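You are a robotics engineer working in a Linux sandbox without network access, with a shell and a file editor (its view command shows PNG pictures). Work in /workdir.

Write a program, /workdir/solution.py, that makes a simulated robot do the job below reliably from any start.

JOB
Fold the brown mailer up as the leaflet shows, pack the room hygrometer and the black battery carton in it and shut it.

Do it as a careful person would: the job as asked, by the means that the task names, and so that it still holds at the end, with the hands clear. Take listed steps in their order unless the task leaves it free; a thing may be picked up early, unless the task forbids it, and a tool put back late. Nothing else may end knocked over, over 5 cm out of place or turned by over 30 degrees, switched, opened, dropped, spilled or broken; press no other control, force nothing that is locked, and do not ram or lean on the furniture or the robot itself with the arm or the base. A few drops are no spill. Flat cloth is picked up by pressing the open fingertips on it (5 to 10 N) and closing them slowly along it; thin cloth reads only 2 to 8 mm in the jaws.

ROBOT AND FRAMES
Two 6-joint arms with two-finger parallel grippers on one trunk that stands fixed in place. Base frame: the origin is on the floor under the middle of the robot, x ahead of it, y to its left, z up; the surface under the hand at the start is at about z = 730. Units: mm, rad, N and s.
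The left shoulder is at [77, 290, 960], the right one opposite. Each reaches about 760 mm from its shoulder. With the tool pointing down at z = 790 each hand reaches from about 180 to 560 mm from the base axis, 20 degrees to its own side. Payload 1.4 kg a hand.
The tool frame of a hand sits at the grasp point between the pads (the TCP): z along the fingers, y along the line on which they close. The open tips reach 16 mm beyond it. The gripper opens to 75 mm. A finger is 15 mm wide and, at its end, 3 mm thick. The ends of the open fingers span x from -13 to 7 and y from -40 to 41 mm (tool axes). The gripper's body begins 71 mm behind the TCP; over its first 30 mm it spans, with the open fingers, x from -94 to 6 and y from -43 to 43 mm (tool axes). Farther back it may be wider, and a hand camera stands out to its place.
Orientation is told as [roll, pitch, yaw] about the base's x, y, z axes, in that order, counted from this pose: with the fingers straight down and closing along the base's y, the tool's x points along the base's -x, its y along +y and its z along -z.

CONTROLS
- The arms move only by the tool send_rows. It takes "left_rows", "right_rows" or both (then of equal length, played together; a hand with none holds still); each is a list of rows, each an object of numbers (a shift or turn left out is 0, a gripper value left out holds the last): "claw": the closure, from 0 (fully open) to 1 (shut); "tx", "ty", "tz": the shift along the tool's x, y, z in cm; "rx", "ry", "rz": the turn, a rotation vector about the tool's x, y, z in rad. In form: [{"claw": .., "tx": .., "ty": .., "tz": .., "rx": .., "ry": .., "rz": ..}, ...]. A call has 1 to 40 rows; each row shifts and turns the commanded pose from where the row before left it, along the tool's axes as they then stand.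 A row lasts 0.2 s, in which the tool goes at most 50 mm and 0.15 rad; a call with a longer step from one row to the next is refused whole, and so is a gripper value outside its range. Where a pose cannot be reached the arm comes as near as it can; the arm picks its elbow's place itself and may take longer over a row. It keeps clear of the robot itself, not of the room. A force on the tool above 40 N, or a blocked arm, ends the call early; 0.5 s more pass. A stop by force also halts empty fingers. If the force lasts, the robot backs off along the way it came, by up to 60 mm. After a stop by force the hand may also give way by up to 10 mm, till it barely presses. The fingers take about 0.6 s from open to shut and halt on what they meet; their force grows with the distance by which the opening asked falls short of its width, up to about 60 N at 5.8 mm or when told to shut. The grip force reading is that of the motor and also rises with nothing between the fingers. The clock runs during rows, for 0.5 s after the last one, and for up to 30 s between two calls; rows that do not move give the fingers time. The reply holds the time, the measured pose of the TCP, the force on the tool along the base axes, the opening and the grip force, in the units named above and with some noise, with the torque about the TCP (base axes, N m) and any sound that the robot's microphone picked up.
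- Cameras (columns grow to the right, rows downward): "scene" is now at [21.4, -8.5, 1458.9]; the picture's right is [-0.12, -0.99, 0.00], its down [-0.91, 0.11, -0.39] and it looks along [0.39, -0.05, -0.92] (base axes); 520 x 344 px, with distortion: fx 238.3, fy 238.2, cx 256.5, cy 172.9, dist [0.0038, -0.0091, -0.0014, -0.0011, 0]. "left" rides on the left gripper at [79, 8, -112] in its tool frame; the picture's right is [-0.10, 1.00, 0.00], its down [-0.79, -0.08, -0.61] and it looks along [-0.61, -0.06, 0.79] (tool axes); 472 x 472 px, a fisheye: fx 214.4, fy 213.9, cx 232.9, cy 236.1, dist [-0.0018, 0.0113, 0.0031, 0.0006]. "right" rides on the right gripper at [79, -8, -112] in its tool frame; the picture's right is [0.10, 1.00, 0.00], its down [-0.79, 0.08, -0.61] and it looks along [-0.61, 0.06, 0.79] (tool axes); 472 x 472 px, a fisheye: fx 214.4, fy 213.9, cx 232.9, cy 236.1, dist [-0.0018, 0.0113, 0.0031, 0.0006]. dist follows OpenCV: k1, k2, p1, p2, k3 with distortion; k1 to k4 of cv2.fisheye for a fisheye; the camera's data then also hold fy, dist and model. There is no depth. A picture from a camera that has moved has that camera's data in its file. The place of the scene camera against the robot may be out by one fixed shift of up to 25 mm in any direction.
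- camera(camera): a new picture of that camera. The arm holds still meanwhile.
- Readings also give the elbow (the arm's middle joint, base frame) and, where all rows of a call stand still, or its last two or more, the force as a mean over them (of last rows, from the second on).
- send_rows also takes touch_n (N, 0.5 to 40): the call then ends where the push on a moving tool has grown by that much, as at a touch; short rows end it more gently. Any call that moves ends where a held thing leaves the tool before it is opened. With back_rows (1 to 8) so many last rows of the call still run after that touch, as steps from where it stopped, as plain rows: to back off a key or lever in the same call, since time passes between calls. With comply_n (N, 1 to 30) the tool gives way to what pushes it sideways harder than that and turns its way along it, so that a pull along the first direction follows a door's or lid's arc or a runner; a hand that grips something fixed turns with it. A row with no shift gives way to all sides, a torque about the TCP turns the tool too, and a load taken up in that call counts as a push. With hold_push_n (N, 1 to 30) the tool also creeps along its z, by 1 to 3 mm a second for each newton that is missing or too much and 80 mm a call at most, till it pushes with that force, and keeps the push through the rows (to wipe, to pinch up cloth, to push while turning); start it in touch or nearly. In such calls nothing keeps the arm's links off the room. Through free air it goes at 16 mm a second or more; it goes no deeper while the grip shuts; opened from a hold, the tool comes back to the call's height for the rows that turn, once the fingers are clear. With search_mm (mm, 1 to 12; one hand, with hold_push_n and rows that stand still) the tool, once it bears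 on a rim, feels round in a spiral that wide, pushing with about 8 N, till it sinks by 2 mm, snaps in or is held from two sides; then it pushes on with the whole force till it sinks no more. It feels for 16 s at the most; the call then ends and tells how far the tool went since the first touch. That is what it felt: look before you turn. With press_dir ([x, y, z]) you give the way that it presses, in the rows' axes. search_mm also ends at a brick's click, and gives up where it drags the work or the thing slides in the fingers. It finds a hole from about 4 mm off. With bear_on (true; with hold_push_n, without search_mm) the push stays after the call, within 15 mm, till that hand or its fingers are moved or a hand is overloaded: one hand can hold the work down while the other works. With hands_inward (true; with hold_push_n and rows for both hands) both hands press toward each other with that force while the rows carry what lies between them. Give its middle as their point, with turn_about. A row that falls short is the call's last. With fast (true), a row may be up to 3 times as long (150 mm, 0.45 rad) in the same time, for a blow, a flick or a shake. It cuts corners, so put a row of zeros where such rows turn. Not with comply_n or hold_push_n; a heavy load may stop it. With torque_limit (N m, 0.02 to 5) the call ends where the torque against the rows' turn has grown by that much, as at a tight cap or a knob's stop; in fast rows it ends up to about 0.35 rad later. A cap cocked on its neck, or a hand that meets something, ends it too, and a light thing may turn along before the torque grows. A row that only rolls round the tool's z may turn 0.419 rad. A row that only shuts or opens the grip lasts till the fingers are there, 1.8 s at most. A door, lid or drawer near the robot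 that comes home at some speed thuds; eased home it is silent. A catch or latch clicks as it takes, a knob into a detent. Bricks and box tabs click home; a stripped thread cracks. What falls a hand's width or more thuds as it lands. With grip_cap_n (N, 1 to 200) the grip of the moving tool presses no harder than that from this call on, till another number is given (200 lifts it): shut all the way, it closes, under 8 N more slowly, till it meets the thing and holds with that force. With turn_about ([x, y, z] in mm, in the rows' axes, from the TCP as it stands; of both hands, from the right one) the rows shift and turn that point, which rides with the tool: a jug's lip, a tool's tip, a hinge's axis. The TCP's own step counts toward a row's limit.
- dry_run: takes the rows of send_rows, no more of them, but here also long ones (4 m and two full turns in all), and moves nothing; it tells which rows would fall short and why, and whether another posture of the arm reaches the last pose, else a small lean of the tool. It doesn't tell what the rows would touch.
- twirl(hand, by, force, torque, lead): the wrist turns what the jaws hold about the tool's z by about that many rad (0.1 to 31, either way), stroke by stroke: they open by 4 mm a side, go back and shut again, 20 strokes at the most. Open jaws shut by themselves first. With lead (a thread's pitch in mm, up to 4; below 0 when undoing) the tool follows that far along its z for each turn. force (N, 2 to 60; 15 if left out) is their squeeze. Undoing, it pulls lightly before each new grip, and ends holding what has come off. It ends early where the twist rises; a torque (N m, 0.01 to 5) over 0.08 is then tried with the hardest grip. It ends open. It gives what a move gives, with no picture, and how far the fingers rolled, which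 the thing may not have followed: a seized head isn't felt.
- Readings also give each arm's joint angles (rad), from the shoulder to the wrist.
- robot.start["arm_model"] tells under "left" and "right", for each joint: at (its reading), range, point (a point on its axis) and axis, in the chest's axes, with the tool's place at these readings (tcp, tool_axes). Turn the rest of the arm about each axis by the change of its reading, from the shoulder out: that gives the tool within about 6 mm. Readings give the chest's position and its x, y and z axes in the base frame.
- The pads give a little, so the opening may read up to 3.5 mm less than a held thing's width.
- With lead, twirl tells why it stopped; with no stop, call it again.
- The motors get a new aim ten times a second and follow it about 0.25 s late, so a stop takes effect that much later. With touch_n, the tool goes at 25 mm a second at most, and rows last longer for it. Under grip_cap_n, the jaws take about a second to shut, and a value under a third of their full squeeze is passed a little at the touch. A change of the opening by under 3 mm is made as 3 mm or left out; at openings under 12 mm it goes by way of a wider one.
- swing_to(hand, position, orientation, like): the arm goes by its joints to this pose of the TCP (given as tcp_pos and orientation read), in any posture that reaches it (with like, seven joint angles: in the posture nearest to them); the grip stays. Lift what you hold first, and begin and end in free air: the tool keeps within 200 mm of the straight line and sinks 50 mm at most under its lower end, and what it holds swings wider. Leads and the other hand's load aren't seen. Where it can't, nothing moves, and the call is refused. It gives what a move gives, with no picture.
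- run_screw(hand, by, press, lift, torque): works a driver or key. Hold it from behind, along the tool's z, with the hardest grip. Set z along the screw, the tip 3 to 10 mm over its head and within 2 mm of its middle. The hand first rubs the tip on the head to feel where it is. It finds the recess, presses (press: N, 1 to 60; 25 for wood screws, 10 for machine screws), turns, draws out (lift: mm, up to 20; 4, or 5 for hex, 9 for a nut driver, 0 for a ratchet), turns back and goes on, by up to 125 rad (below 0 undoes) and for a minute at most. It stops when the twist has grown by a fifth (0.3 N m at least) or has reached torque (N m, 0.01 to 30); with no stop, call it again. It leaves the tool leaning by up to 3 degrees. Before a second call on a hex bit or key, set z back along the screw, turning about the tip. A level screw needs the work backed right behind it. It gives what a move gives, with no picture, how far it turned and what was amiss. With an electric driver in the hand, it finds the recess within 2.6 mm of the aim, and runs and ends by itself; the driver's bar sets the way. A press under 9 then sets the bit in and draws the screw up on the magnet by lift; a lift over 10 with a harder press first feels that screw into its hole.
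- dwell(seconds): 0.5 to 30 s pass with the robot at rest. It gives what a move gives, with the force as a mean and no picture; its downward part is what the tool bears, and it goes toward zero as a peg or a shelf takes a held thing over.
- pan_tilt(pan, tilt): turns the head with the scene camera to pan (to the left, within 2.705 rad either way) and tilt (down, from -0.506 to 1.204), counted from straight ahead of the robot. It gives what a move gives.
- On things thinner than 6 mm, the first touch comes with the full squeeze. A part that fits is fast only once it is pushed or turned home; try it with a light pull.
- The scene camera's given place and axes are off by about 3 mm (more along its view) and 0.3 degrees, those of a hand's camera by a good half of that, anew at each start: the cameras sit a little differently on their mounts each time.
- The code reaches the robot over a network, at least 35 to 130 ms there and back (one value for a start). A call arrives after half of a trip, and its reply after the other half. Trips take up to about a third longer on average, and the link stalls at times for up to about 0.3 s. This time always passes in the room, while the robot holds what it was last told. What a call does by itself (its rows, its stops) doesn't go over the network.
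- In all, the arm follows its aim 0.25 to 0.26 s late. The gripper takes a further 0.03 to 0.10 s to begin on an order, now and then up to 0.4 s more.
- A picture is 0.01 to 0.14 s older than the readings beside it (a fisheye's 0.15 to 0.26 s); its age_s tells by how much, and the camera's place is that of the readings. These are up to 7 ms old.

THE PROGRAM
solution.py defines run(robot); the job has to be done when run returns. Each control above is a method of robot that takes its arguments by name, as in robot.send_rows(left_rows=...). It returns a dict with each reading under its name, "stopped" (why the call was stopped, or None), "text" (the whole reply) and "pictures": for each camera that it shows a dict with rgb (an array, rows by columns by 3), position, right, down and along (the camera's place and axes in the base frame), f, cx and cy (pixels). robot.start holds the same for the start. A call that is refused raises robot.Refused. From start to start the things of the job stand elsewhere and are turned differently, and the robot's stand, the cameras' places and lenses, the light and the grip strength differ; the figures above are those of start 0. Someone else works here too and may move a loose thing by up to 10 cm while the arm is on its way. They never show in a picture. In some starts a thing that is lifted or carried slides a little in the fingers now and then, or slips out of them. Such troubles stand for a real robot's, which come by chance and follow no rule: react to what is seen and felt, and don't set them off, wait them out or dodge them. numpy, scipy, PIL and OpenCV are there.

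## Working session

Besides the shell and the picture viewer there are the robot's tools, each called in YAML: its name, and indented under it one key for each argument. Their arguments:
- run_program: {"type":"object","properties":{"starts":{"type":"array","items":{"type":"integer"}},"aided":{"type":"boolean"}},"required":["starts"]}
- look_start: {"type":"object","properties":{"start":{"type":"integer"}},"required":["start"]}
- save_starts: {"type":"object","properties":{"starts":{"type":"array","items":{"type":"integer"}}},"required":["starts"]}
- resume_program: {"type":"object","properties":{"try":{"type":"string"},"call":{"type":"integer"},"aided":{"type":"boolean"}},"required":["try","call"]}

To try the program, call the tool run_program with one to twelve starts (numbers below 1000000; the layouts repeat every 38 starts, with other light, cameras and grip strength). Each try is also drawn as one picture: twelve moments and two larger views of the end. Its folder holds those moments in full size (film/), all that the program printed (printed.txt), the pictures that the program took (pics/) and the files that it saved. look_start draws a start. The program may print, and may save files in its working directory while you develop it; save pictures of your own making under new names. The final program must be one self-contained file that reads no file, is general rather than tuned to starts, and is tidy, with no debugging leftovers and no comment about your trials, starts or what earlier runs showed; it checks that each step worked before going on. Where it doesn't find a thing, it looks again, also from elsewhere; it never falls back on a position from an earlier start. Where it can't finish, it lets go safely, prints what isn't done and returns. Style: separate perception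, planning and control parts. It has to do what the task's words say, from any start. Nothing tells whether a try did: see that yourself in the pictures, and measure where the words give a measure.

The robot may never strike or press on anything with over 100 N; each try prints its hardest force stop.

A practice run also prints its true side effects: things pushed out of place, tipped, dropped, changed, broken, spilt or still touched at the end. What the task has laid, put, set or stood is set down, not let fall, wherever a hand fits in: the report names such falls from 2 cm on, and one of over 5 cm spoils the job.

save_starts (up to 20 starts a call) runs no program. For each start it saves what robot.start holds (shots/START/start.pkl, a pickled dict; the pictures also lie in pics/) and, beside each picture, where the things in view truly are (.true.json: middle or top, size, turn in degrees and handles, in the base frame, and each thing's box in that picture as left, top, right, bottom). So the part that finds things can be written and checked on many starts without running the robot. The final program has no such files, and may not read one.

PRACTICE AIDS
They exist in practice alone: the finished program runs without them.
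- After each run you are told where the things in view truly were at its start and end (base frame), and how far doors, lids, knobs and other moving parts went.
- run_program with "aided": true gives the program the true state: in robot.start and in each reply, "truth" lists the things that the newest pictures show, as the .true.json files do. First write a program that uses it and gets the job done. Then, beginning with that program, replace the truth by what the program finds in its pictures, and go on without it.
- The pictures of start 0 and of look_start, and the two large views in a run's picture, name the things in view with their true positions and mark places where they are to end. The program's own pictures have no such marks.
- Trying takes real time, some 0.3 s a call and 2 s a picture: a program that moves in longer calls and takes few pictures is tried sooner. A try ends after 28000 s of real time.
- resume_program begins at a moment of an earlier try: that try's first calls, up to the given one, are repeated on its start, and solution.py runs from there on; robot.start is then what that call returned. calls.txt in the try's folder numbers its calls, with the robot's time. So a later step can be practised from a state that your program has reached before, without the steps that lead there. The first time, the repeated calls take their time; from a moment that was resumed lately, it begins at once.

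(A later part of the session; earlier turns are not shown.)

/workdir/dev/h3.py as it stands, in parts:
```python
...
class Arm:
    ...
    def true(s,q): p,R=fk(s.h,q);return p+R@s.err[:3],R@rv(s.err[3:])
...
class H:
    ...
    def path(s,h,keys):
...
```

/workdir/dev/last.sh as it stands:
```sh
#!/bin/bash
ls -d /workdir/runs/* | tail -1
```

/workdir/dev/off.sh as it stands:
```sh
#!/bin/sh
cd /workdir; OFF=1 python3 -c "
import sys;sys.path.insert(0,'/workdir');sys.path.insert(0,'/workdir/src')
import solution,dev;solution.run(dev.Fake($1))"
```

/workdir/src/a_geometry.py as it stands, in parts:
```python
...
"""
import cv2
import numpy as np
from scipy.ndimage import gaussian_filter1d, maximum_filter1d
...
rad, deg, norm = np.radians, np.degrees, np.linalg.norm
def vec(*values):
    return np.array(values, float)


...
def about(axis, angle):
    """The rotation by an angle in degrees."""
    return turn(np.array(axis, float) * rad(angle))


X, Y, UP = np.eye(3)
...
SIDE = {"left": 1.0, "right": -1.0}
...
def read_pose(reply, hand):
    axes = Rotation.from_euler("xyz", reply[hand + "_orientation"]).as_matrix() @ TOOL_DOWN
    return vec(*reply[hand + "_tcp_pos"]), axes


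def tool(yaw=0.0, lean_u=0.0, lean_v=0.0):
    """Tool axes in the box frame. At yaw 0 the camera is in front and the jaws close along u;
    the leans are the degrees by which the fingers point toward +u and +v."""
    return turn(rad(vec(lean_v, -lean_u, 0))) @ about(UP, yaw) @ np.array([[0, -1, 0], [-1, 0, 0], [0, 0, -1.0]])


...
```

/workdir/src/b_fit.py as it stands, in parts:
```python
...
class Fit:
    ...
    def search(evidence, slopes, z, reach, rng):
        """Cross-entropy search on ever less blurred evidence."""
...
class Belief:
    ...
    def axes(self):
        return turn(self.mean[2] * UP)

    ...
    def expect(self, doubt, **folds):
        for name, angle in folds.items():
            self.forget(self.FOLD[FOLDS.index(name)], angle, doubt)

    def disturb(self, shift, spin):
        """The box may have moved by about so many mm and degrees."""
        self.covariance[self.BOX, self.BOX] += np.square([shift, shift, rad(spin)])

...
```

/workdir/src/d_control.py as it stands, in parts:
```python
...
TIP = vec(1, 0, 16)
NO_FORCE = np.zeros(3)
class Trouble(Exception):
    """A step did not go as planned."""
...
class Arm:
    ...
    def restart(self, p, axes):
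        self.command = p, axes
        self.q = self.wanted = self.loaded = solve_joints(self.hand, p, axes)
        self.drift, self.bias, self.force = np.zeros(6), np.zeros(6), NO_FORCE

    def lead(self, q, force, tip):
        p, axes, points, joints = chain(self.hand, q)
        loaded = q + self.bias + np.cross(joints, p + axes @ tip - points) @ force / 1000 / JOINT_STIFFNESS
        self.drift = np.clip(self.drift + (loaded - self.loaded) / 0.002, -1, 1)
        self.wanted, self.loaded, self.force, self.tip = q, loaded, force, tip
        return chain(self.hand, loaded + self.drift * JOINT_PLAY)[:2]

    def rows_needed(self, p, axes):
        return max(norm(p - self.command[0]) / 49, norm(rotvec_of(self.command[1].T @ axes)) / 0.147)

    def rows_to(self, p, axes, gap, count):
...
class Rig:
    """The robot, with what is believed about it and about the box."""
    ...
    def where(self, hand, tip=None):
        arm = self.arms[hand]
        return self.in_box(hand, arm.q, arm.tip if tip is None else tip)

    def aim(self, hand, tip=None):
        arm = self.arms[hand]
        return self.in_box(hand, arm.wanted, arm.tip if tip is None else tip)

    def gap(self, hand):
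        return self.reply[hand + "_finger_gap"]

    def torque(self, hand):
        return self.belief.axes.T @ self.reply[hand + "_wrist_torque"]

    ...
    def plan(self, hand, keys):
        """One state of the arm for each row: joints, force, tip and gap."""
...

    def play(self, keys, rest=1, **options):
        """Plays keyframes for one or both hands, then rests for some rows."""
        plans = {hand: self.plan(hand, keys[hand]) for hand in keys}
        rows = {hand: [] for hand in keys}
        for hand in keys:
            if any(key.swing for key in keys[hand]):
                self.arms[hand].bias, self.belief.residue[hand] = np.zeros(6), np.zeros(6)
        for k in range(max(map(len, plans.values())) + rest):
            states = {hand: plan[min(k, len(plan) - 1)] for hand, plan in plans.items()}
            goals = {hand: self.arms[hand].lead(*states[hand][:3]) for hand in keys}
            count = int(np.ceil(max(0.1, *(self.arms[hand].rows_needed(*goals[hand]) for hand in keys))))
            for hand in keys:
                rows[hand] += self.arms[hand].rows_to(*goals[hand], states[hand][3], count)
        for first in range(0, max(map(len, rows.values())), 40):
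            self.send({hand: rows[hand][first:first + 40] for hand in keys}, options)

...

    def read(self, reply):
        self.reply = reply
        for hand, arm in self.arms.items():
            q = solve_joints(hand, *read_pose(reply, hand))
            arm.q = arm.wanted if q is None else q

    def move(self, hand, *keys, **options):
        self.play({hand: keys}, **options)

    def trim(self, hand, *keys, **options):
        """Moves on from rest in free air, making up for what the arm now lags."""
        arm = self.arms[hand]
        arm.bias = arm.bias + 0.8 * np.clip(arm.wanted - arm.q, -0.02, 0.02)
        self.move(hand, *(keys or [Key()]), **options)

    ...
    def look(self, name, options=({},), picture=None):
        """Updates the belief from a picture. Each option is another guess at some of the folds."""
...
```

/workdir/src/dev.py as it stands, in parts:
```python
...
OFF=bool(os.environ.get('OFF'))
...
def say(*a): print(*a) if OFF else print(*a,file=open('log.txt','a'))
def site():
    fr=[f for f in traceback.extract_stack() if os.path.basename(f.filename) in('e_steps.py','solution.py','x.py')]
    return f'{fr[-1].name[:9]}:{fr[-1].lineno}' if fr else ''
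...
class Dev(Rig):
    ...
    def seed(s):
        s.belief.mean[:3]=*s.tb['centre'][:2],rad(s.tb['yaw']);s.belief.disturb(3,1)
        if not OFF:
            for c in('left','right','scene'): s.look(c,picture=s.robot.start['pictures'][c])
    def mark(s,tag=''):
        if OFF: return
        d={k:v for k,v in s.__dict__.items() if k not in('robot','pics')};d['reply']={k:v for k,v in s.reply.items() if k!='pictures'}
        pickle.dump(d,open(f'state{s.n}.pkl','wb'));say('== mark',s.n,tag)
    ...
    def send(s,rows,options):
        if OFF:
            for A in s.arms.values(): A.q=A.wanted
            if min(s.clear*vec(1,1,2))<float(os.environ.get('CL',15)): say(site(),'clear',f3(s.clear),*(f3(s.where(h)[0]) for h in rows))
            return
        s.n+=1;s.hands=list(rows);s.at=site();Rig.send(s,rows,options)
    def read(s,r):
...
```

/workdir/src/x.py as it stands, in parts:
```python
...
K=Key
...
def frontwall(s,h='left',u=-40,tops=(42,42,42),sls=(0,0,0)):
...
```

```bash
cd /workdir; ls start0 start0/pics shots/5 shots/5/pics; python3 -c "
import json
d=json.load(open('/workdir/shots/5/pics/000_scene.true.json'))
for t in (d if isinstance(d,list) else d.get('things',d)): print(json.dumps(t)[:420])
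"; ls view; ls runs
```

```text
shots/5:
pics
start.pkl

shots/5/pics:
000_left.json
000_left.png
000_left.true.json
000_right.json
000_right.png
000_right.true.json
000_scene.json
000_scene.png
000_scene.true.json

start0:
pics

start0/pics:
000_left.json
000_left.png
000_right.json
000_right.png
000_scene.json
000_scene.png
{"name": "brown mailer", "centre": [383.0, 107.0, 731.0], "size": [216.0, 133.0, 3.0], "yaw": -93.0, "tilt": 0, "foot_top_z": [730.0, 733.0], "box": [208, 147, 287, 203]}
{"name": "room hygrometer", "centre": [391.0, 439.0, 740.0], "size": [54.0, 78.0, 20.0], "yaw": -163.0, "tilt": 0, "foot_top_z": [730.0, 750.0], "box": [127, 143, 156, 163]}
{"name": "brown mailer inside", "top": [387.0, 107.0, 733.0], "size": [172.0, 106.0], "yaw": -93.0}
{"name": "black battery carton", "centre": [382.0, -193.0, 738.0], "size": [52.0, 60.0, 17.0], "yaw": -78.0, "tilt": 0, "foot_top_z": [730.0, 747.0], "box": [343, 179, 366, 201]}
{"name": "brown mailer right front ear", "centre": [279.0, -23.0, 731.0], "handles": [[282.0, -47.0, 731.0]], "moves": "turns", "axis": [-1.0, 0.05, 0.0], "pivot": [279.0, 7.0, 731.0], "now": -0.0, "shut_open": [90.0, 0.0], "box": [277, 204, 302, 226]}
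{"name": "brown mailer right wall top", "centre": [374.0, -68.0, 731.0], "moves": "turns", "axis": [-1.0, 0.05, 0.0], "pivot": [374.0, -64.0, 731.0], "now": 0.0, "shut_open": [90.0, 0.0], "box": [305, 169, 313, 207]}
{"name": "brown mailer right outer wall", "centre": [375.0, -33.0, 731.0], "moves": "turns", "axis": [-1.0, 0.05, 0.0], "pivot": [377.0, -1.0, 731.0], "now": 0.0, "shut_open": [90.0, 0.0], "box": [282, 162, 311, 208]}
{"name": "brown mailer right inner wall", "centre": [372.0, -102.0, 731.0], "handles": [[371.0, -125.0, 731.0]], "moves": "turns", "axis": [-1.0, 0.05, 0.0], "pivot": [373.0, -71.0, 731.0], "now": 0.0, "shut_open": [90.0, 0.0], "box": [307, 170, 333, 209]}
{"name": "brown mailer front wall", "centre": [285.0, 112.0, 731.0], "moves": "turns", "axis": [0.05, 1.0, 0.0], "pivot": [317.0, 110.0, 731.0], "now": 0.0, "shut_open": [90.0, 0.0], "box": [201, 186, 281, 224]}
{"name": "brown mailer right back ear", "centre": [472.0, -33.0, 731.0], "handles": [[467.0, -57.0, 731.0]], "moves": "turns", "axis": [-1.0, 0.05, 0.0], "pivot": [476.0, -3.0, 731.0], "now": 0.0, "shut_open": [90.0, 0.0], "box": [296, 146, 300, 163]}
{"name": "brown mailer back wall", "centre": [481.0, 102.0, 731.0], "moves": "turns", "axis": [-0.05, -1.0, 0.0], "pivot": [449.0, 103.0, 731.0], "now": -0.0, "shut_open": [90.0, 0.0], "box": [221, 131, 287, 160]}
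{"name": "brown mailer left inner wall", "centre": [394.0, 316.0, 731.0], "handles": [[395.0, 339.0, 731.0]], "moves": "turns", "axis": [1.0, -0.05, 0.0], "pivot": [392.0, 285.0, 731.0], "now": 0.0, "shut_open": [90.0, 0.0], "box": [165, 141, 199, 180]}
{"name": "brown mailer left front ear", "centre": [294.0, 247.0, 731.0], "handles": [[299.0, 271.0, 731.0]], "moves": "turns", "axis": [1.0, -0.05, 0.0], "pivot": [290.0, 217.0, 731.0], "now": -0.0, "shut_open": [90.0, 0.0], "box": [183, 183, 209, 206]}
{"name": "brown mailer left wall top", "centre": [392.0, 281.0, 731.0], "moves": "turns", "axis": [1.0, -0.05, 0.0], "pivot": [392.0, 278.0, 731.0], "now": 0.0, "shut_open": [90.0, 0.0], "box": [185, 144, 200, 181]}
{"name": "shield roof", "centre": [495.0, 598.0, 738.0], "size": [116.0, 58.0, 16.0], "yaw": -90.0, "tilt": 0, "foot_top_z": [730.0, 746.0], "box": [88, 110, 127, 128]}
{"name": "brown mailer right lid wing", "centre": [572.0, -24.0, 731.0], "handles": [[585.0, -47.0, 731.0]], "moves": "turns", "axis": [-1.0, 0.05, 0.0], "pivot": [570.0, 0.0, 731.0], "now": 0.0, "shut_open": [90.0, 0.0], "box": [295, 113, 312, 123]}
a.png
m.png
m1.png
tmpl.png
003_start0
004_start0
005_start0
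006_start0
007_start33
008_start33
009_start33
010_start33
011_start33
012_start24
013_start24
014_start5
015_start24
016_start5
017_start5
018_start5
019_start5
020_start24
021_start24
022_start20
023_start33
024_start24
025_start33
026_start24
027_start24
028_start24
029_start24
030_start5
031_start5
```

View /workdir/start0/pics/000_scene.png

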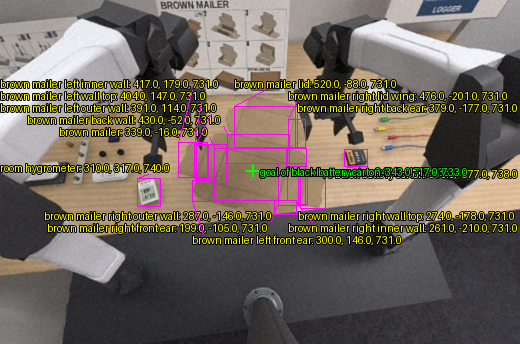

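```bash
cd /workdir; cat >> src/x.py <<'E'
def wallpt(u,r,th,off=0):
    return vec(u,-66.5-r*np.cos(rad(th))+off*np.sin(rad(th)),1.4+r*np.sin(rad(th))+off*np.cos(rad(th)))
def law(s,h='left',u=-35,back=-15,tops=(100,125,145)):
    out=-Y;axis=np.cross(out,UP);R0=tool(-90*SIDE[h]);R=lambda a:about(axis,a)@R0;o=lambda a:about(axis,a)@out
    F=26 if OFF else s.ang['F'];r=18
    def st(th,a,g=None,up=0,**k):
        g0=(63-r)*np.cos(rad(th-a))+2.8*np.sin(rad(th-a));g=g0 if g is None else g
        return K(wallpt(u,r,th,1.4)+o(a)*g/2+UP*up,R(a),gap=max(g,0),tip=TIP,**k)
    g0=(63-r)*np.cos(rad(F-back))+9
    s.move(h,st(F,back,g0,30));s.look(h);s.trim(h,st(F,back,g0,8),st(F,back,g0,2,force=-UP*4),grip_cap_n=30)
    for th in (F+3,F+12,50,60,70,90+back): s.move(h,st(th,back,rows=3,force=-UP*6),rest=0)
    s.move(h,K(gap=0),grip_cap_n=40);s.mark()
    def go(th,**k):
        s.move(h,K(wallpt(u,r,th),R(th-90),force=-UP*8,**k),rest=2)
        if not OFF: say('   F',s.ang['F'],'M',round(s.torque(h)@axis+(np.cross(s.where(h,(0,0,0))[0]-wallpt(u,0,0),s.belief.axes.T@s.reply[h+'_force'])@axis)/1000,2),round(s.torque(h)@axis,2))
    th=90+back
    for top in tops:
        while th<top: th=min(th+15,top);go(th)
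        if not OFF and top==tops[1]:
            s.read(s.robot.dwell(seconds=30));s.n+=1;go(th)
        th=max(90+back,top-55);go(th)
        s.move(h,K(gap=50,force=NO_FORCE),rest=4);
        F=70 if OFF else s.ang['F']
        if not OFF: s.read(s.robot.dwell(seconds=10));s.n+=1
        s.move(h,K(gap=0),rest=4)
E
cat > solution.py <<'E'
import sys; sys.path.insert(0,'/workdir/src')
from x import *
@guard
def run(robot):
    s=Dev(robot);s.seed()
    s.move('right',K((260,0,150),tool(30),swing=True))
    s.cheat=True;frontwall(s,u=-35,tops=(42,58),sls=(0,0))
    law(s)
    s.look('scene')
E
sh dev/off.sh "(362,122),-57"; sh dev/off.sh "(407,-16),-51"
```

```text
EXC Trouble('the right hand cannot reach [260.   0. 150.]') ['run:6', 'move:147', 'play:52', 'play:119', 'plan:108', 'reach:98']
EXC Trouble('the right hand cannot reach [260.   0. 150.]') ['run:6', 'move:147', 'play:52', 'play:119', 'plan:108', 'reach:98']
```

```bash
cd /workdir; cat >> src/x.py <<'E'
def park(s,h,z=930):
    b=s.belief;p=b.axes.T@(vec(300,330*SIDE[h],z)-b.origin)
    return K(p,b.axes.T@TOOL_DOWN,NO_FORCE,tip=TIP,swing=True)
E
sed -i "s/K((260,0,150),tool(30),swing=True)/park(s,'right')/" solution.py
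sh dev/off.sh "(362,122),-57"; echo; sh dev/off.sh "(407,-16),-51"
```

```text
law:42 clear 8,236,91 -35,-103,7
law:43 clear 11,247,91 -35,-98,7

frontwall:31 clear 146,229,1 -35,-62,11
EXC Trouble('the left hand cannot reach [-35. -52.  12.]') ['run:8', 'law:50', 'go:46', 'move:147', 'play:52', 'play:119', 'plan:108', 'reach:98']
```

run_program:
  starts: [37]
  aided: true

```text
start 37: the program ran to its end; ended at 41 s after 22 calls; force stops 1, the hardest at 40 N; side effects: pk box front is still touched; picture: runs/032_start37/film.png
truly, at the start (base frame, mm): brown mailer middle [362.0, 122.0, 731.0], turned -57.0 degrees; room hygrometer middle [358.0, 413.0, 740.0], turned 78.0 degrees; brown mailer inside top [365.0, 124.0, 733.0], turned -57.0 degrees; black battery carton middle [365.0, -259.0, 738.0], turned 132.0 degrees; brown mailer right front ear middle [353.0, -44.0, 731.0], turned to -0.0 degrees (shut 90.0, open 0.0); brown mailer left outer wall middle [287.0, 240.0, 731.0], turned to 0.0 degrees (shut 90.0, open 0.0); brown mailer left wall top middle [268.0, 269.0, 731.0], turned to 0.0 degrees (shut 90.0, open 0.0); brown mailer left inner wall middle [249.0, 298.0, 731.0], turned to 0.0 degrees (shut 90.0, open 0.0); brown mailer right outer wall middle [437.0, 4.0, 731.0], turned to 0.0 degrees (shut 90.0, open 0.0); brown mailer left back ear middle [371.0, 287.0, 731.0], turned to 0.0 degrees (shut 90.0, open 0.0); brown mailer right wall top middle [456.0, -26.0, 731.0], turned to 0.0 degrees (shut 90.0, open 0.0); brown mailer right inner wall middle [475.0, -54.0, 731.0], turned to 0.0 degrees (shut 90.0, open 0.0); brown mailer front wall middle [280.0, 69.0, 731.0], turned to 0.0 degrees (shut 90.0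, open 0.0); brown mailer left front ear middle [208.0, 183.0, 731.0], turned to -0.0 degrees (shut 90.0, open 0.0); brown mailer back wall middle [445.0, 175.0, 731.0], turned to -0.0 degrees (shut 90.0, open 0.0); brown mailer left lid wing middle [462.0, 329.0, 731.0], turned to 0.0 degrees (shut 90.0, open 0.0)
truly, at the end (base frame, mm): brown mailer middle [363.0, 122.0, 731.0], turned -58.0 degrees; room hygrometer middle [358.0, 413.0, 740.0], turned 78.0 degrees; brown mailer inside top [366.0, 124.0, 733.0], turned -58.0 degrees; black battery carton middle [365.0, -259.0, 738.0], turned 132.0 degrees; brown mailer front wall middle [285.0, 73.0, 749.0], turned to 34.7 degrees (shut 90.0, open 0.0); brown mailer left front ear middle [213.0, 187.0, 749.0], turned to 0.0 degrees (shut 90.0, open 0.0); brown mailer left outer wall middle [288.0, 240.0, 732.0], turned to 0.1 degrees (shut 90.0, open 0.0); brown mailer left wall top middle [269.0, 270.0, 732.0], turned to -0.0 degrees (shut 90.0, open 0.0); brown mailer right front ear middle [358.0, -41.0, 749.0], turned to 0.0 degrees (shut 90.0, open 0.0); brown mailer back wall middle [446.0, 175.0, 732.0], turned to 0.0 degrees (shut 90.0, open 0.0); brown mailer right outer wall middle [438.0, 4.0, 732.0], turned to 0.2 degrees (shut 90.0, open 0.0); brown mailer left inner wall middle [251.0, 299.0, 732.0], turned to -0.0 degrees (shut 90.0, open 0.0); brown mailer left back ear middle [372.0, 288.0, 732.0], turned to 0.0 degrees (shut 90.0, open 0.0); brown mailer right wall top middle [457.0, -25.0, 732.0], turned to -0.0 degrees (shut 90.0, open 0.0); brown mailer right back ear middle [517.0, 60.0, 732.0], turned to 0.1 degrees (shut 90.0, open 0.0); brown mailer right inner wall middle [475.0, -54.0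, 732.0], turned to -0.0 degrees (shut 90.0, open 0.0)
truly, parts that move: brown mailer right front ear turns from 90 (shut) to 0 (open) degrees: -0 at the start, -0 to -0 on the way, 0 at the end; brown mailer left outer wall turns from 90 (shut) to 0 (open) degrees: 0 at the start, 0 to 0.1 on the way, 0.1 at the end; brown mailer left wall top turns from 90 (shut) to 0 (open) degrees: 0 at the start, 0 to 0 on the way, -0 at the end; brown mailer left inner wall turns from 90 (shut) to 0 (open) degrees: 0 at the start, 0 to 0 on the way, -0 at the end; brown mailer right outer wall turns from 90 (shut) to 0 (open) degrees: 0 at the start, 0 to 0.2 on the way, 0.2 at the end; brown mailer left back ear turns from 90 (shut) to 0 (open) degrees: 0 at the start, 0 to 0 on the way, 0 at the end; brown mailer right wall top turns from 90 (shut) to 0 (open) degrees: 0 at the start, 0 to 0 on the way, -0 at the end; brown mailer right inner wall turns from 90 (shut) to 0 (open) degrees: 0 at the start, 0 to 0 on the way, -0 at the end
```

```bash
cd /workdir; cat $(sh dev/last.sh)/log.txt; cat $(sh dev/last.sh)/printed.txt | tail -5
```

```text
0 LOOK l q0.58 c1 n151 tip -150,21,223 box0,-0,1,y0 
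0 LOOK r q0.69 c1 n132 tip 149,-135,194 box1,-0,1,y1 
0 LOOK s q0.69 c1 n144 box0,-0,1,y1 
1 run:6 r 348,-295,200 e0,0,0 F1,3,1 g75 box0,-0,1,y1   
2 frontwall:24 l -39,-65,39 e-4,-4,-3 F0,0,1 g75 box0,-0,1,y1   
3 seat:5 l -40,-63,15 e-5,-1,-2 F0,0,2 g75 box0,-0,1,y1   
4 LOOK l q0.55 c1 n74 tip -45,-66,13 box0,-0,1,y1 
5 seat:6 l -29,-61,10 e6,1,2 F-3,-1,1 g75 box0,-0,1,y1   
6 seat:7 l -29,-64,2 e6,-3,-2 r-2,-1,-0 F1,3,23 g75 box0,-0,1,y1   
7 seat:16 l -29,-63,3 e6,-1,-2 F-1,0,20 g75 box0,-0,2,y1   
   lean -3.5:0.42 -2.7:-0.42
== mark 7 
8 frontwall:28 l -29,-61,3 e6,0,-2 F0,-1,21 g66 box-0,-3,2,y1   
9 frontwall:30 l -29,-65,3 e6,1,-1 F-1,-3,19 g65 box-0,-3,2,y1 F=5  
10 frontwall:30 l -29,-65,3 e6,1,-1 F-1,-3,19 g65 box-0,-3,1,y1 F=12  
11 frontwall:30 l -29,-64,3 e6,2,-1 F1,-3,19 g64 box-0,-3,1,y1 F=22  
12 frontwall:30 l -28,-60,0 e7,7,-4 F0,1,18 g49 box0,-2,2,y1 F=9  
13 frontwall:30 l -27,-55,-7 e8,12,-11 r3,-1,-1 F0,1,16 g31 box1,-3,2,y1   
14 frontwall:31 l -30,-63,11 e5,-1,-0 F-1,0,-2 g75 box-0,-3,2,y1   
15 frontwall:32 l -35,-61,10 e0,0,-0 F3,1,-1 g75 box-0,-3,2,y1   
16 LOOK l q0.61 c1 n66 tip -34,-61,10 box0,-2,2,y0  F~8(9)
17 frontwall:26 l -36,-62,2 e-1,-1,-1 F0,0,23 g75 box0,-2,2,y0   
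== mark 17 
18 frontwall:28 l -36,-60,2 e-1,2,-1 F-1,0,23 g68 box0,-2,2,y0   
19 frontwall:30 l -36,-61,2 e-1,3,-1 r2,1,-0 F-1,-2,20 g68 box0,-2,2,y0 F=11  
20 frontwall:30 l -36,-61,3 e-1,4,-0 r2,1,-0 F0,-2,20 g68 box0,-2,2,y0 F=18  
21 frontwall:30 l -36,-61,3 e-1,4,-0 r1,1,-1 F-2,-1,19 g66 box0,-2,1,y0 F=29  
22 frontwall:30 l -37,-63,3 e-2,2,-0 F1,-1,2 g59 box1,1,1,y-1 F=35  ['stopped in row 2 (left hand): the force on the tool passed its limit at 40 N (the readings are from after the stop); the commanded']
EXC Trouble('stopped in row 2 (left hand): the force on the tool passed its limit at 40 N (the readings are from after the stop); the commanded pose is now the measured one') ['run:7', 'frontwall:30', 'move:147', 'play:52', 'play:131', 'send:59', 'send:138']
```

View /workdir/runs/032_start37/film.png

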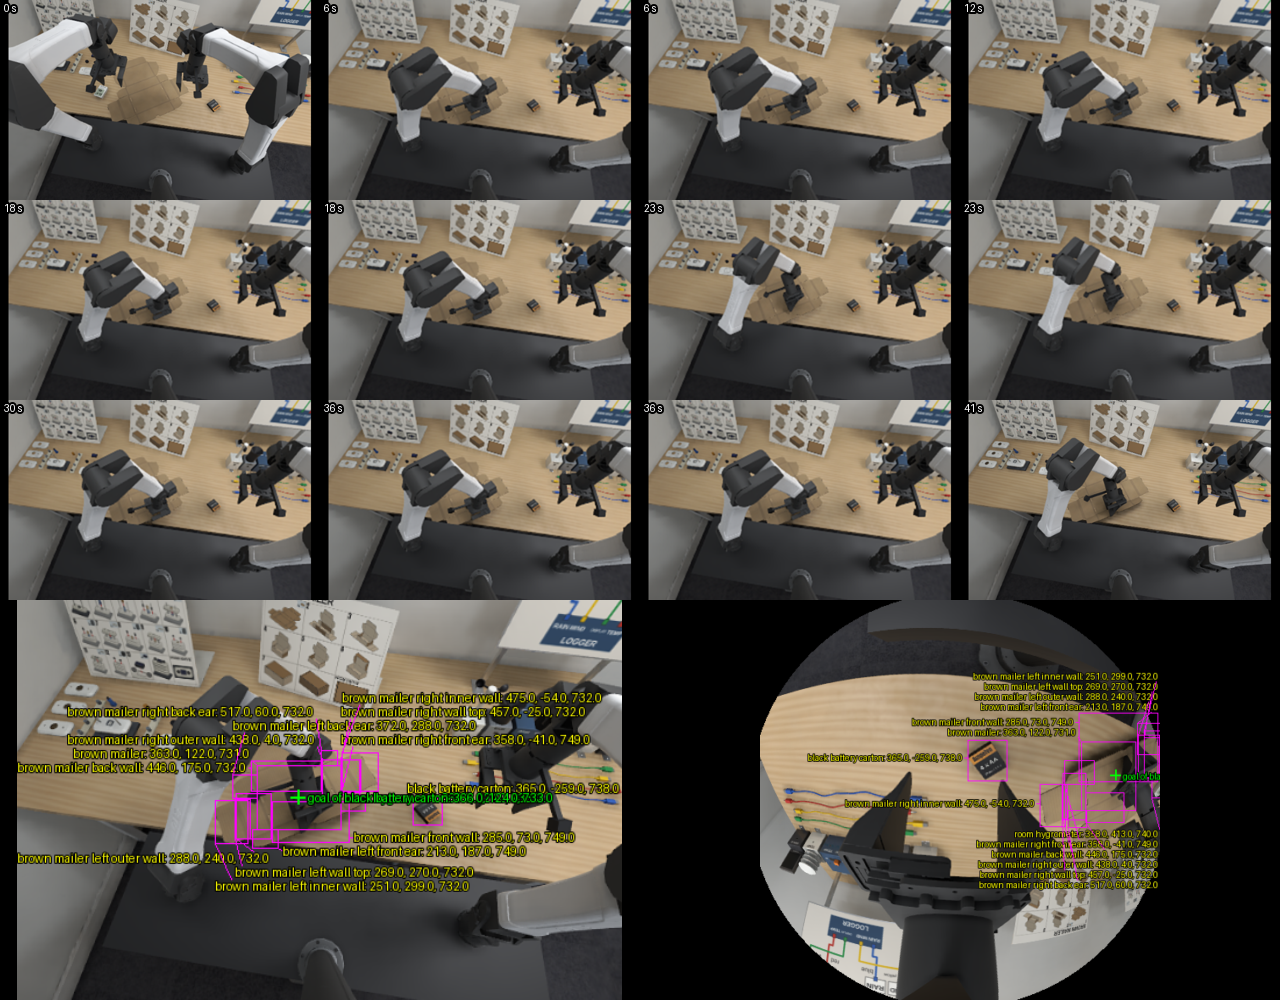

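```bash
cd /workdir; cat >> src/x.py <<'E'
def pinch2(s,h,u,top,F,seated=False):
    out=-Y;axis=np.cross(out,UP);R0=tool(-90*SIDE[h]);sg=-np.sign(R0[:,1]@out);R=lambda a:about(axis,a)@R0
    p=vec(u,-61.5,2.8);pt=vec(0,37.5*sg,16)
    if not seated: s.trim(h,K(p+UP*4,R(1),tip=pt,gap=75),K(p,rows=1),K(force=-UP*18))
    s.move(h,K(gap=0,rows=1),rest=4,grip_cap_n=13)
    g=66 if OFF else s.gap(h);pg=vec(0,sg*g/2,16);p1=s.aim(h,pg)[0]
    s.move(h,K(p1,R(15),tip=pg,force=-UP*13),K(p1,R(top),force=-UP*11),rest=1)
    s.move(h,K(force=-UP*3,rows=2),K(p1,gap=75,tip=pt,rows=2),K(p+UP*8,force=NO_FORCE))
    s.move(h,K(axes=R(3)));s.belief.expect(8,F=F+25);s.belief.disturb(3,1);s.look(h,[{'F':F},{'F':F+25}])
E
cat > solution.py <<'E'
import sys; sys.path.insert(0,'/workdir/src')
from x import *
@guard
def run(robot):
    s=Dev(robot,(32,17));s.cheat=True
    pinch2(s,'left',-35,56,9,True);s.mark()
    if s.ang['F']<22: pinch2(s,'left',-35,56,9);s.mark()
    law(s)
    s.look('scene')
E
head -30 runs/032_start37/calls.txt | cut -c1-100
```

```text
1 3.2 s send_rows
2 5.8 s send_rows
3 7.0 s send_rows
4 7.1 s camera
5 8.4 s send_rows
6 10.6 s send_rows
7 11.6 s send_rows
8 18.0 s send_rows
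9 18.8 s send_rows
10 19.6 s send_rows
11 20.7 s send_rows
12 22.2 s send_rows
13 23.2 s send_rows
14 25.0 s send_rows
15 27.1 s send_rows
16 27.2 s camera
17 29.5 s send_rows
18 36.0 s send_rows
19 36.8 s send_rows
20 37.6 s send_rows
21 39.2 s send_rows
22 40.9 s send_rows
```

resume_program:
  try: "032_start37"
  call: 17
  aided: true

```text
start 37: the program ran to its end; ended at 73 s after 22 calls; force stops 0; side effects: none; picture: runs/033_start37/film.png
truly, at the start (base frame, mm): brown mailer middle [362.0, 122.0, 731.0], turned -57.0 degrees; room hygrometer middle [358.0, 413.0, 740.0], turned 78.0 degrees; brown mailer inside top [365.0, 124.0, 733.0], turned -57.0 degrees; black battery carton middle [365.0, -259.0, 738.0], turned 132.0 degrees; brown mailer right front ear middle [353.0, -44.0, 731.0], turned to -0.0 degrees (shut 90.0, open 0.0); brown mailer left outer wall middle [287.0, 240.0, 731.0], turned to 0.0 degrees (shut 90.0, open 0.0); brown mailer left wall top middle [268.0, 269.0, 731.0], turned to 0.0 degrees (shut 90.0, open 0.0); brown mailer left inner wall middle [249.0, 298.0, 731.0], turned to 0.0 degrees (shut 90.0, open 0.0); brown mailer right outer wall middle [437.0, 4.0, 731.0], turned to 0.0 degrees (shut 90.0, open 0.0); brown mailer left back ear middle [371.0, 287.0, 731.0], turned to 0.0 degrees (shut 90.0, open 0.0); brown mailer right wall top middle [456.0, -26.0, 731.0], turned to 0.0 degrees (shut 90.0, open 0.0); brown mailer right inner wall middle [475.0, -54.0, 731.0], turned to 0.0 degrees (shut 90.0, open 0.0); brown mailer front wall middle [280.0, 69.0, 731.0], turned to 0.0 degrees (shut 90.0, open 0.0); brown mailer left front ear middle [208.0, 183.0, 731.0], turned to -0.0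 degrees (shut 90.0, open 0.0); brown mailer back wall middle [445.0, 175.0, 731.0], turned to -0.0 degrees (shut 90.0, open 0.0); brown mailer left lid wing middle [462.0, 329.0, 731.0], turned to 0.0 degrees (shut 90.0, open 0.0)
truly, at the end (base frame, mm): brown mailer middle [422.0, 155.0, 732.0], turned -57.0 degrees; room hygrometer middle [358.0, 413.0, 740.0], turned 78.0 degrees; brown mailer inside top [425.0, 157.0, 733.0], turned -57.0 degrees; black battery carton middle [365.0, -259.0, 738.0], turned 132.0 degrees; brown mailer front wall middle [341.0, 102.0, 738.0], turned to 12.2 degrees (shut 90.0, open 0.0); brown mailer left front ear middle [268.0, 215.0, 738.0], turned to -0.0 degrees (shut 90.0, open 0.0); brown mailer left outer wall middle [346.0, 272.0, 732.0], turned to 0.0 degrees (shut 90.0, open 0.0); brown mailer right front ear middle [415.0, -11.0, 738.0], turned to -0.0 degrees (shut 90.0, open 0.0); brown mailer left wall top middle [327.0, 301.0, 732.0], turned to -0.0 degrees (shut 90.0, open 0.0); brown mailer left inner wall middle [308.0, 330.0, 732.0], turned to -0.0 degrees (shut 90.0, open 0.0); brown mailer right outer wall middle [498.0, 37.0, 732.0], turned to 0.0 degrees (shut 90.0, open 0.0); brown mailer back wall middle [504.0, 208.0, 732.0], turned to -0.2 degrees (shut 90.0, open 0.0); brown mailer right wall top middle [517.0, 8.0, 732.0], turned to -0.0 degrees (shut 90.0, open 0.0); brown mailer left back ear middle [430.0, 320.0, 732.0], turned to 0.0 degrees (shut 90.0, open 0.0); blue plug middle [474.0, -400.0, 736.0], turned 0.0 degrees; brown mailer right inner wall middle [536.0, -21.0, 732.0], turned to 0.0 degrees (shut 90.0, open 0.0)
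truly, parts that move: brown mailer right front ear turns from 90 (shut) to 0 (open) degrees: -0 at the start, -0 to -0 on the way, -0 at the end; brown mailer left outer wall turns from 90 (shut) to 0 (open) degrees: 0 at the start, 0 to 0.2 on the way, 0 at the end; brown mailer left wall top turns from 90 (shut) to 0 (open) degrees: 0 at the start, 0 to 0 on the way, -0 at the end; brown mailer left inner wall turns from 90 (shut) to 0 (open) degrees: 0 at the start, 0 to 0 on the way, -0 at the end; brown mailer right outer wall turns from 90 (shut) to 0 (open) degrees: 0 at the start, 0 to 0.1 on the way, 0 at the end; brown mailer left back ear turns from 90 (shut) to 0 (open) degrees: 0 at the start, 0 to 0 on the way, 0 at the end; brown mailer right wall top turns from 90 (shut) to 0 (open) degrees: 0 at the start, 0 to 0 on the way, -0 at the end; brown mailer right inner wall turns from 90 (shut) to 0 (open) degrees: 0 at the start, 0 to 0 on the way, 0 at the end
```

```bash
cd /workdir; cat $(sh dev/last.sh)/log.txt
```

```text
18 pinch2:65 l -36,-60,2 e-1,2,-1 F-1,0,24 g68 box0,-2,2,y0   
19 pinch2:67 l -35,-57,-5 e0,7,-8 F-2,-1,8 g41 box1,-0,2,y0 F=13  
20 pinch2:68 l -31,-62,11 e4,0,-0 F0,-1,-2 g75 box1,-0,2,y0   
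21 pinch2:69 l -34,-62,10 e1,0,-0 F2,1,-2 g75 box1,-0,2,y0   
22 LOOK l q0.61 c0 n66 tip -35,-63,10 box1,-1,2,y0  F~11(13)
== mark 22 
23 pinch2:64 l -36,-61,2 e-1,0,-1 F1,-1,22 g75 box1,-1,2,y0   
24 pinch2:65 l -36,-59,2 e-1,2,-1 F1,1,21 g68 box-0,-2,2,y0   
25 pinch2:67 l -33,-58,-6 e2,7,-9 F-2,-2,9 g39 box1,2,2,y0   
26 pinch2:68 l -29,-61,12 e6,1,2 F-1,1,-2 g75 box0,3,2,y0   
27 pinch2:69 l -34,-61,12 e1,0,1 F4,0,-2 g75 box0,3,2,y0   
28 LOOK l q0.58 c1 n68 tip -34,-64,12 box0,-0,2,y0  F~12(13)
== mark 28 
29 law:42 l -36,-107,32 e-1,1,1 F2,1,-1 g51 box0,-0,2,y0   
30 LOOK l q0.56 c1 n110 tip -35,-106,31 box1,-0,2,y0 
31 law:42 l -37,-108,7 e-2,-1,4 F-2,0,12 g48 box1,-0,2,y0   
32 law:43 l -37,-109,5 e-2,-6,3 F-1,-1,12 g40 box1,-0,2,y0   
33 law:43 l -36,-110,5 e-1,-10,-1 r-2,0,0 F2,-2,4 g37 box1,-0,2,y0   
34 law:43 l -34,-94,11 e1,-7,-2 F0,-1,1 g23 box3,18,2,y0 F=17  
35 law:43 l -32,-87,16 e3,-6,-0 F1,-2,2 g17 box4,27,1,y1 F=21  
36 law:43 l -31,-80,19 e4,-5,1 F0,-2,3 g13 box4,36,1,y1 F=24  
37 law:43 l -31,-76,20 e4,-4,2 F-1,-2,3 g11 box4,40,2,y0   
38 law:44 l -31,-75,23 e4,-4,4 F0,-4,6 g10 box4,40,1,y0 F=26  
== mark 38 
39 go:46 l -33,-68,12 e2,-2,-7 F-1,-1,1 g0 box4,65,2,y0 F=12  ['stopped in row 5 (left hand): the held thing left the tool; the commanded pose is now the measured one']
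EXC Trouble('stopped in row 5 (left hand): the held thing left the tool; the commanded pose is now the measured one') ['run:8', 'law:50', 'go:46', 'move:147', 'play:52', 'play:131', 'send:59', 'send:138']
```

```bash
cd /workdir; sed -i "s/ g{r\[h+'_finger_gap'\]:.0f}\"/ g{r[h+'_finger_gap']:.0f}\"+(f\"\/{r[h+'_finger_force']:.0f}\" if r[h+'_finger_force']>2 else '')/" src/dev.py; python3 - <<'E'
import re
s=open('/workdir/src/x.py').read()
s=s[:s.index('def pinch2')]+'''def pinch2(s,h,u,top,F,seated=False,cap=26,dn=18):
    out=-Y;axis=np.cross(out,UP);R0=tool(-90*SIDE[h]);sg=-np.sign(R0[:,1]@out);R=lambda a:about(axis,a)@R0
    p=vec(u,-61.5,2.8);pt=vec(0,37.5*sg,16)
    if not seated: s.trim(h,K(p+UP*4,R(1),tip=pt,gap=75),K(p,rows=1),K(force=-UP*dn))
    s.move(h,K(gap=0,rows=1),rest=1,grip_cap_n=13)
    g=66 if OFF else s.gap(h);pg=vec(0,sg*g/2,16);p1=s.aim(h,pg)[0]
    try:
        s.move(h,K(p1,R(12),tip=pg,force=-UP*dn))
        for a in np.arange(20,top+1,9):
            s.move(h,K(p1,R(a)),grip_cap_n=cap)
            say('    T',np.round(s.torque(h)@axis,2))
            if s.gap(h)<55: break
    except Trouble: pass
    s.move(h,K(force=-UP*3,rows=2),K(p1,gap=75,tip=pt,rows=2),K(p+UP*8,force=NO_FORCE))
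    s.move(h,K(axes=R(3)));s.belief.expect(8,F=F+25);s.belief.disturb(3,1);s.look(h,[{'F':F},{'F':F+25}])
'''
open('/workdir/src/x.py','w').write(s)
E
cat > solution.py <<'E'
import sys; sys.path.insert(0,'/workdir/src')
from x import *
@guard
def run(robot):
    s=Dev(robot,(32,17));s.cheat=True
    pinch2(s,'left',-35,56,9,True);s.mark()
    if s.ang['F']<22: pinch2(s,'left',-35,56,9,cap=40);s.mark()
    if s.ang['F']>22: law(s)
    s.look('scene')
E
```

```text
(no output)
```

resume_program:
  try: "032_start37"
  call: 17
  aided: true

```text
start 37: the program ran to its end; ended at 53 s after 14 calls; force stops 0; side effects: pk box front is still touched; picture: runs/034_start37/film.png
truly, at the start (base frame, mm): brown mailer middle [362.0, 122.0, 731.0], turned -57.0 degrees; room hygrometer middle [358.0, 413.0, 740.0], turned 78.0 degrees; brown mailer inside top [365.0, 124.0, 733.0], turned -57.0 degrees; black battery carton middle [365.0, -259.0, 738.0], turned 132.0 degrees; brown mailer right front ear middle [353.0, -44.0, 731.0], turned to -0.0 degrees (shut 90.0, open 0.0); brown mailer left outer wall middle [287.0, 240.0, 731.0], turned to 0.0 degrees (shut 90.0, open 0.0); brown mailer left wall top middle [268.0, 269.0, 731.0], turned to 0.0 degrees (shut 90.0, open 0.0); brown mailer left inner wall middle [249.0, 298.0, 731.0], turned to 0.0 degrees (shut 90.0, open 0.0); brown mailer right outer wall middle [437.0, 4.0, 731.0], turned to 0.0 degrees (shut 90.0, open 0.0); brown mailer left back ear middle [371.0, 287.0, 731.0], turned to 0.0 degrees (shut 90.0, open 0.0); brown mailer right wall top middle [456.0, -26.0, 731.0], turned to 0.0 degrees (shut 90.0, open 0.0); brown mailer right inner wall middle [475.0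, -54.0, 731.0], turned to 0.0 degrees (shut 90.0, open 0.0); brown mailer front wall middle [280.0, 69.0, 731.0], turned to 0.0 degrees (shut 90.0, open 0.0); brown mailer left front ear middle [208.0, 183.0, 731.0], turned to -0.0 degrees (shut 90.0, open 0.0); brown mailer back wall middle [445.0, 175.0, 731.0], turned to -0.0 degrees (shut 90.0, open 0.0); brown mailer left lid wing middle [462.0, 329.0, 731.0], turned to 0.0 degrees (shut 90.0, open 0.0)
truly, at the end (base frame, mm): brown mailer middle [367.0, 123.0, 732.0], turned -57.0 degrees; brown mailer inside top [371.0, 126.0, 733.0], turned -57.0 degrees; black battery carton middle [365.0, -259.0, 738.0], turned 132.0 degrees; brown mailer front wall middle [288.0, 72.0, 744.0], turned to 24.5 degrees (shut 90.0, open 0.0); brown mailer left front ear middle [215.0, 185.0, 744.0], turned to 0.0 degrees (shut 90.0, open 0.0); brown mailer left outer wall middle [291.0, 241.0, 732.0], turned to 0.0 degrees (shut 90.0, open 0.0); brown mailer right front ear middle [362.0, -41.0, 744.0], turned to 0.0 degrees (shut 90.0, open 0.0); brown mailer left wall top middle [272.0, 270.0, 732.0], turned to -0.0 degrees (shut 90.0, open 0.0); brown mailer left inner wall middle [254.0, 299.0, 732.0], turned to -0.0 degrees (shut 90.0, open 0.0); brown mailer right outer wall middle [444.0, 6.0, 732.0], turned to 0.0 degrees (shut 90.0, open 0.0); brown mailer back wall middle [450.0, 177.0, 732.0], turned to -0.0 degrees (shut 90.0, open 0.0); brown mailer left back ear middle [375.0, 289.0, 732.0], turned to 0.0 degrees (shut 90.0, open 0.0); brown mailer right wall top middle [463.0, -23.0, 732.0], turned to -0.0 degrees (shut 90.0, open 0.0); brown mailer right back ear middle [522.0, 63.0, 732.0], turned to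 0.0 degrees (shut 90.0, open 0.0); brown mailer right inner wall middle [481.0, -52.0, 732.0], turned to -0.0 degrees (shut 90.0, open 0.0); blue plug middle [474.0, -400.0, 736.0], turned 0.0 degrees
truly, parts that move: brown mailer right front ear turns from 90 (shut) to 0 (open) degrees: -0 at the start, -0 to -0 on the way, 0 at the end; brown mailer left outer wall turns from 90 (shut) to 0 (open) degrees: 0 at the start, 0 to 0.1 on the way, 0 at the end; brown mailer left wall top turns from 90 (shut) to 0 (open) degrees: 0 at the start, 0 to 0 on the way, -0 at the end; brown mailer left inner wall turns from 90 (shut) to 0 (open) degrees: 0 at the start, 0 to 0 on the way, -0 at the end; brown mailer right outer wall turns from 90 (shut) to 0 (open) degrees: 0 at the start, 0 to 0.1 on the way, 0 at the end; brown mailer left back ear turns from 90 (shut) to 0 (open) degrees: 0 at the start, 0 to 0 on the way, 0 at the end; brown mailer right wall top turns from 90 (shut) to 0 (open) degrees: 0 at the start, 0 to 0 on the way, -0 at the end; brown mailer right inner wall turns from 90 (shut) to 0 (open) degrees: 0 at the start, 0 to 0 on the way, -0 at the end
```

```bash
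cd /workdir; cat $(sh dev/last.sh)/log.txt
```

```text
18 pinch2:65 l -36,-60,2 e-1,2,-1 F-1,0,24 g68/13 box0,-2,2,y0   
19 pinch2:68 l -36,-61,3 e-1,4,-0 r2,1,-1 F-2,-2,18 g68/10 box0,-2,1,y0 F=20  
20 pinch2:70 l -35,-63,2 e0,2,-1 F-1,-3,18 g58/24 box1,1,1,y0 F=27  
    T -0.77
21 pinch2:70 l -35,-63,2 e0,2,-1 F-2,-2,18 g58/24 box1,1,1,y0 F=36  
    T -0.75
22 pinch2:70 l -35,-62,2 e0,3,-1 F0,-2,18 g58/22 box1,1,1,y0 F=45  
    T -0.62
23 pinch2:70 l -36,-63,4 e-1,2,1 F0,0,18 g52/25 box1,1,1,y0 F=56  
    T -0.58
24 pinch2:74 l -29,-61,11 e6,0,1 F0,-1,-2 g75 box2,3,2,y0 F=24  
25 pinch2:75 l -34,-61,12 e1,1,1 F3,1,-2 g75 box2,3,2,y0   
26 LOOK l q0.58 c2 n67 tip -35,-65,11 box1,-1,2,y0  F~26(24)
== mark 26 
27 law:42 l -35,-104,35 e0,-1,1 F1,0,-2 g45 box1,-1,2,y0   
28 LOOK l q0.54 c1 n111 tip -34,-105,35 box1,-1,2,y0 
29 law:42 l -39,-105,6 e-4,-2,-1 F0,1,10 g45 box1,1,2,y0 F=23  
30 law:43 l -39,-105,4 e-4,-6,-2 F1,-2,10 g36 box1,-2,2,y0 F=19  
31 law:43 l -38,-102,10 e-3,-7,0 F-1,-1,3 g29/8 box1,1,2,y0 F=24  ['stopped in row 3 (left hand): the held thing left the tool; the commanded pose is now the measured one']
EXC Trouble('stopped in row 3 (left hand): the held thing left the tool; the commanded pose is now the measured one') ['run:8', 'law:43', 'move:147', 'play:52', 'play:131', 'send:59', 'send:138']
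```

```bash
cd /workdir; python3 - <<'E'
s=open('src/d_control.py').read()
a=s.index('    def play(self');b=s.index('    def read(self')
s=s[:a]+'''    def play(self, keys, rest=1, carrying=False, **options):
        """Plays keyframes for one or both hands, then rests for some rows. Card that slides in the
        jaws ends a call early; unless something is being carried, the rest is then played on."""
        plans = {hand: self.plan(hand, keys[hand]) for hand in keys}
        for hand in keys:
            if any(key.swing for key in keys[hand]):
                self.arms[hand].bias, self.belief.residue[hand] = np.zeros(6), np.zeros(6)
        k, length = 0, max(map(len, plans.values())) + rest
        while k < length:
            rows, played = {hand: [] for hand in keys}, []
            while k < length and len(played) < 34:
                states = {hand: plan[min(k, len(plan) - 1)] for hand, plan in plans.items()}
                goals = {hand: self.arms[hand].lead(*states[hand][:3]) for hand in keys}
                count = int(np.ceil(max(0.1, *(self.arms[hand].rows_needed(*goals[hand]) for hand in keys))))
                for hand in keys:
                    rows[hand] += self.arms[hand].rows_to(*goals[hand], states[hand][3], count)
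                k += 1
                played += [k] * count
            stop = self.send(rows, options)
            if stop and "left the tool" in stop and not carrying:
                k = min(played[int(re.search(r"\\d+", stop).group()) - 1], length - 1)
                for hand in keys:
                    self.arms[hand].command = read_pose(self.reply, hand)
            elif stop:
                for hand in keys:
                    self.arms[hand].restart(*read_pose(self.reply, hand))
                raise Trouble(stop)

    def send(self, rows, options):
        """Returns why the rows were cut short, if they were."""
        self.read(self.robot.send_rows(**{hand + "_rows": rows[hand] for hand in rows}, **options))
        return self.reply["stopped"] or ("a pose was out of reach" if "out of reach" in self.reply["text"] else None)

'''+s[b:]
open('src/d_control.py','w').write(s)
s=open('src/a_geometry.py').read().replace('import cv2\n','import re\n\nimport cv2\n');open('src/a_geometry.py','w').write(s)
s=open('src/dev.py').read().replace('s.at=site();Rig.send(s,rows,options)','s.at=site();return Rig.send(s,rows,options)').replace('l[:130]','l[:70]');open('src/dev.py','w').write(s)
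s=open('src/x.py').read()
a=s.index('def law');b=s.index('def park')
s=s[:a]+'''def law(s,h='left',u=-35,tops=(110,145),a=0):
    out=-Y;axis=np.cross(out,UP);R0=tool(-90*SIDE[h]);R=lambda a:about(axis,a)@R0;o=lambda a:about(axis,a)@out
    F=24 if OFF else s.ang['F'];d=63*np.sin(rad(F))-2;g0=63*np.cos(rad(F))+3
    s.trim(h,K(vec(u,-62-37.5,8),R(0),tip=TIP,gap=75),K(vec(u,-62-37.5,2.8)),K(force=-UP*10),grip_cap_n=200)
    def st(g,**k):
        ch=np.hypot(max(g,d),d);th=deg(np.arccos(g/ch))
        return K(wallpt(u,63-ch,th,1.4)+o(0)*(g+2.8*np.sin(rad(th)))/2,R(0),gap=g+2.8*np.sin(rad(th)),**k)
    for g in (g0-3,45,35,d,d*.6,d*.3,0): s.move(h,st(g,rows=2),rest=0)
    s.move(h,K(gap=0));s.mark();r=63-1.41*d
    def go(th,**k):
        s.move(h,K(wallpt(u,r,th),R(th-90),force=-UP*10,**k),rest=2)
        if not OFF: say('   F',s.ang['F'],'M',round(s.torque(h)@axis+(np.cross(s.where(h,(0,0,0))[0]-wallpt(u,0,0),s.belief.axes.T@s.reply[h+'_force'])@axis)/1000,2),round(s.torque(h)@axis,2))
    th=90
    for top in tops:
        while th<top: th=min(th+20,top);go(th)
        if not OFF and top==tops[0]:
            s.read(s.robot.dwell(seconds=30));s.n+=1;go(th)
        th=90;go(th)
        s.move(h,K(gap=60,force=NO_FORCE),rest=4);
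        if not OFF: s.read(s.robot.dwell(seconds=10));s.n+=1
        s.move(h,K(gap=0,force=-UP*8))
'''+s[b:]
open('src/x.py','w').write(s)
E
cat > solution.py <<'E'
import sys; sys.path.insert(0,'/workdir/src')
from x import *
@guard
def run(robot):
    s=Dev(robot,(34,26));s.cheat=True
    law(s)
    s.look('scene')
E
```

```text
(no output)
```

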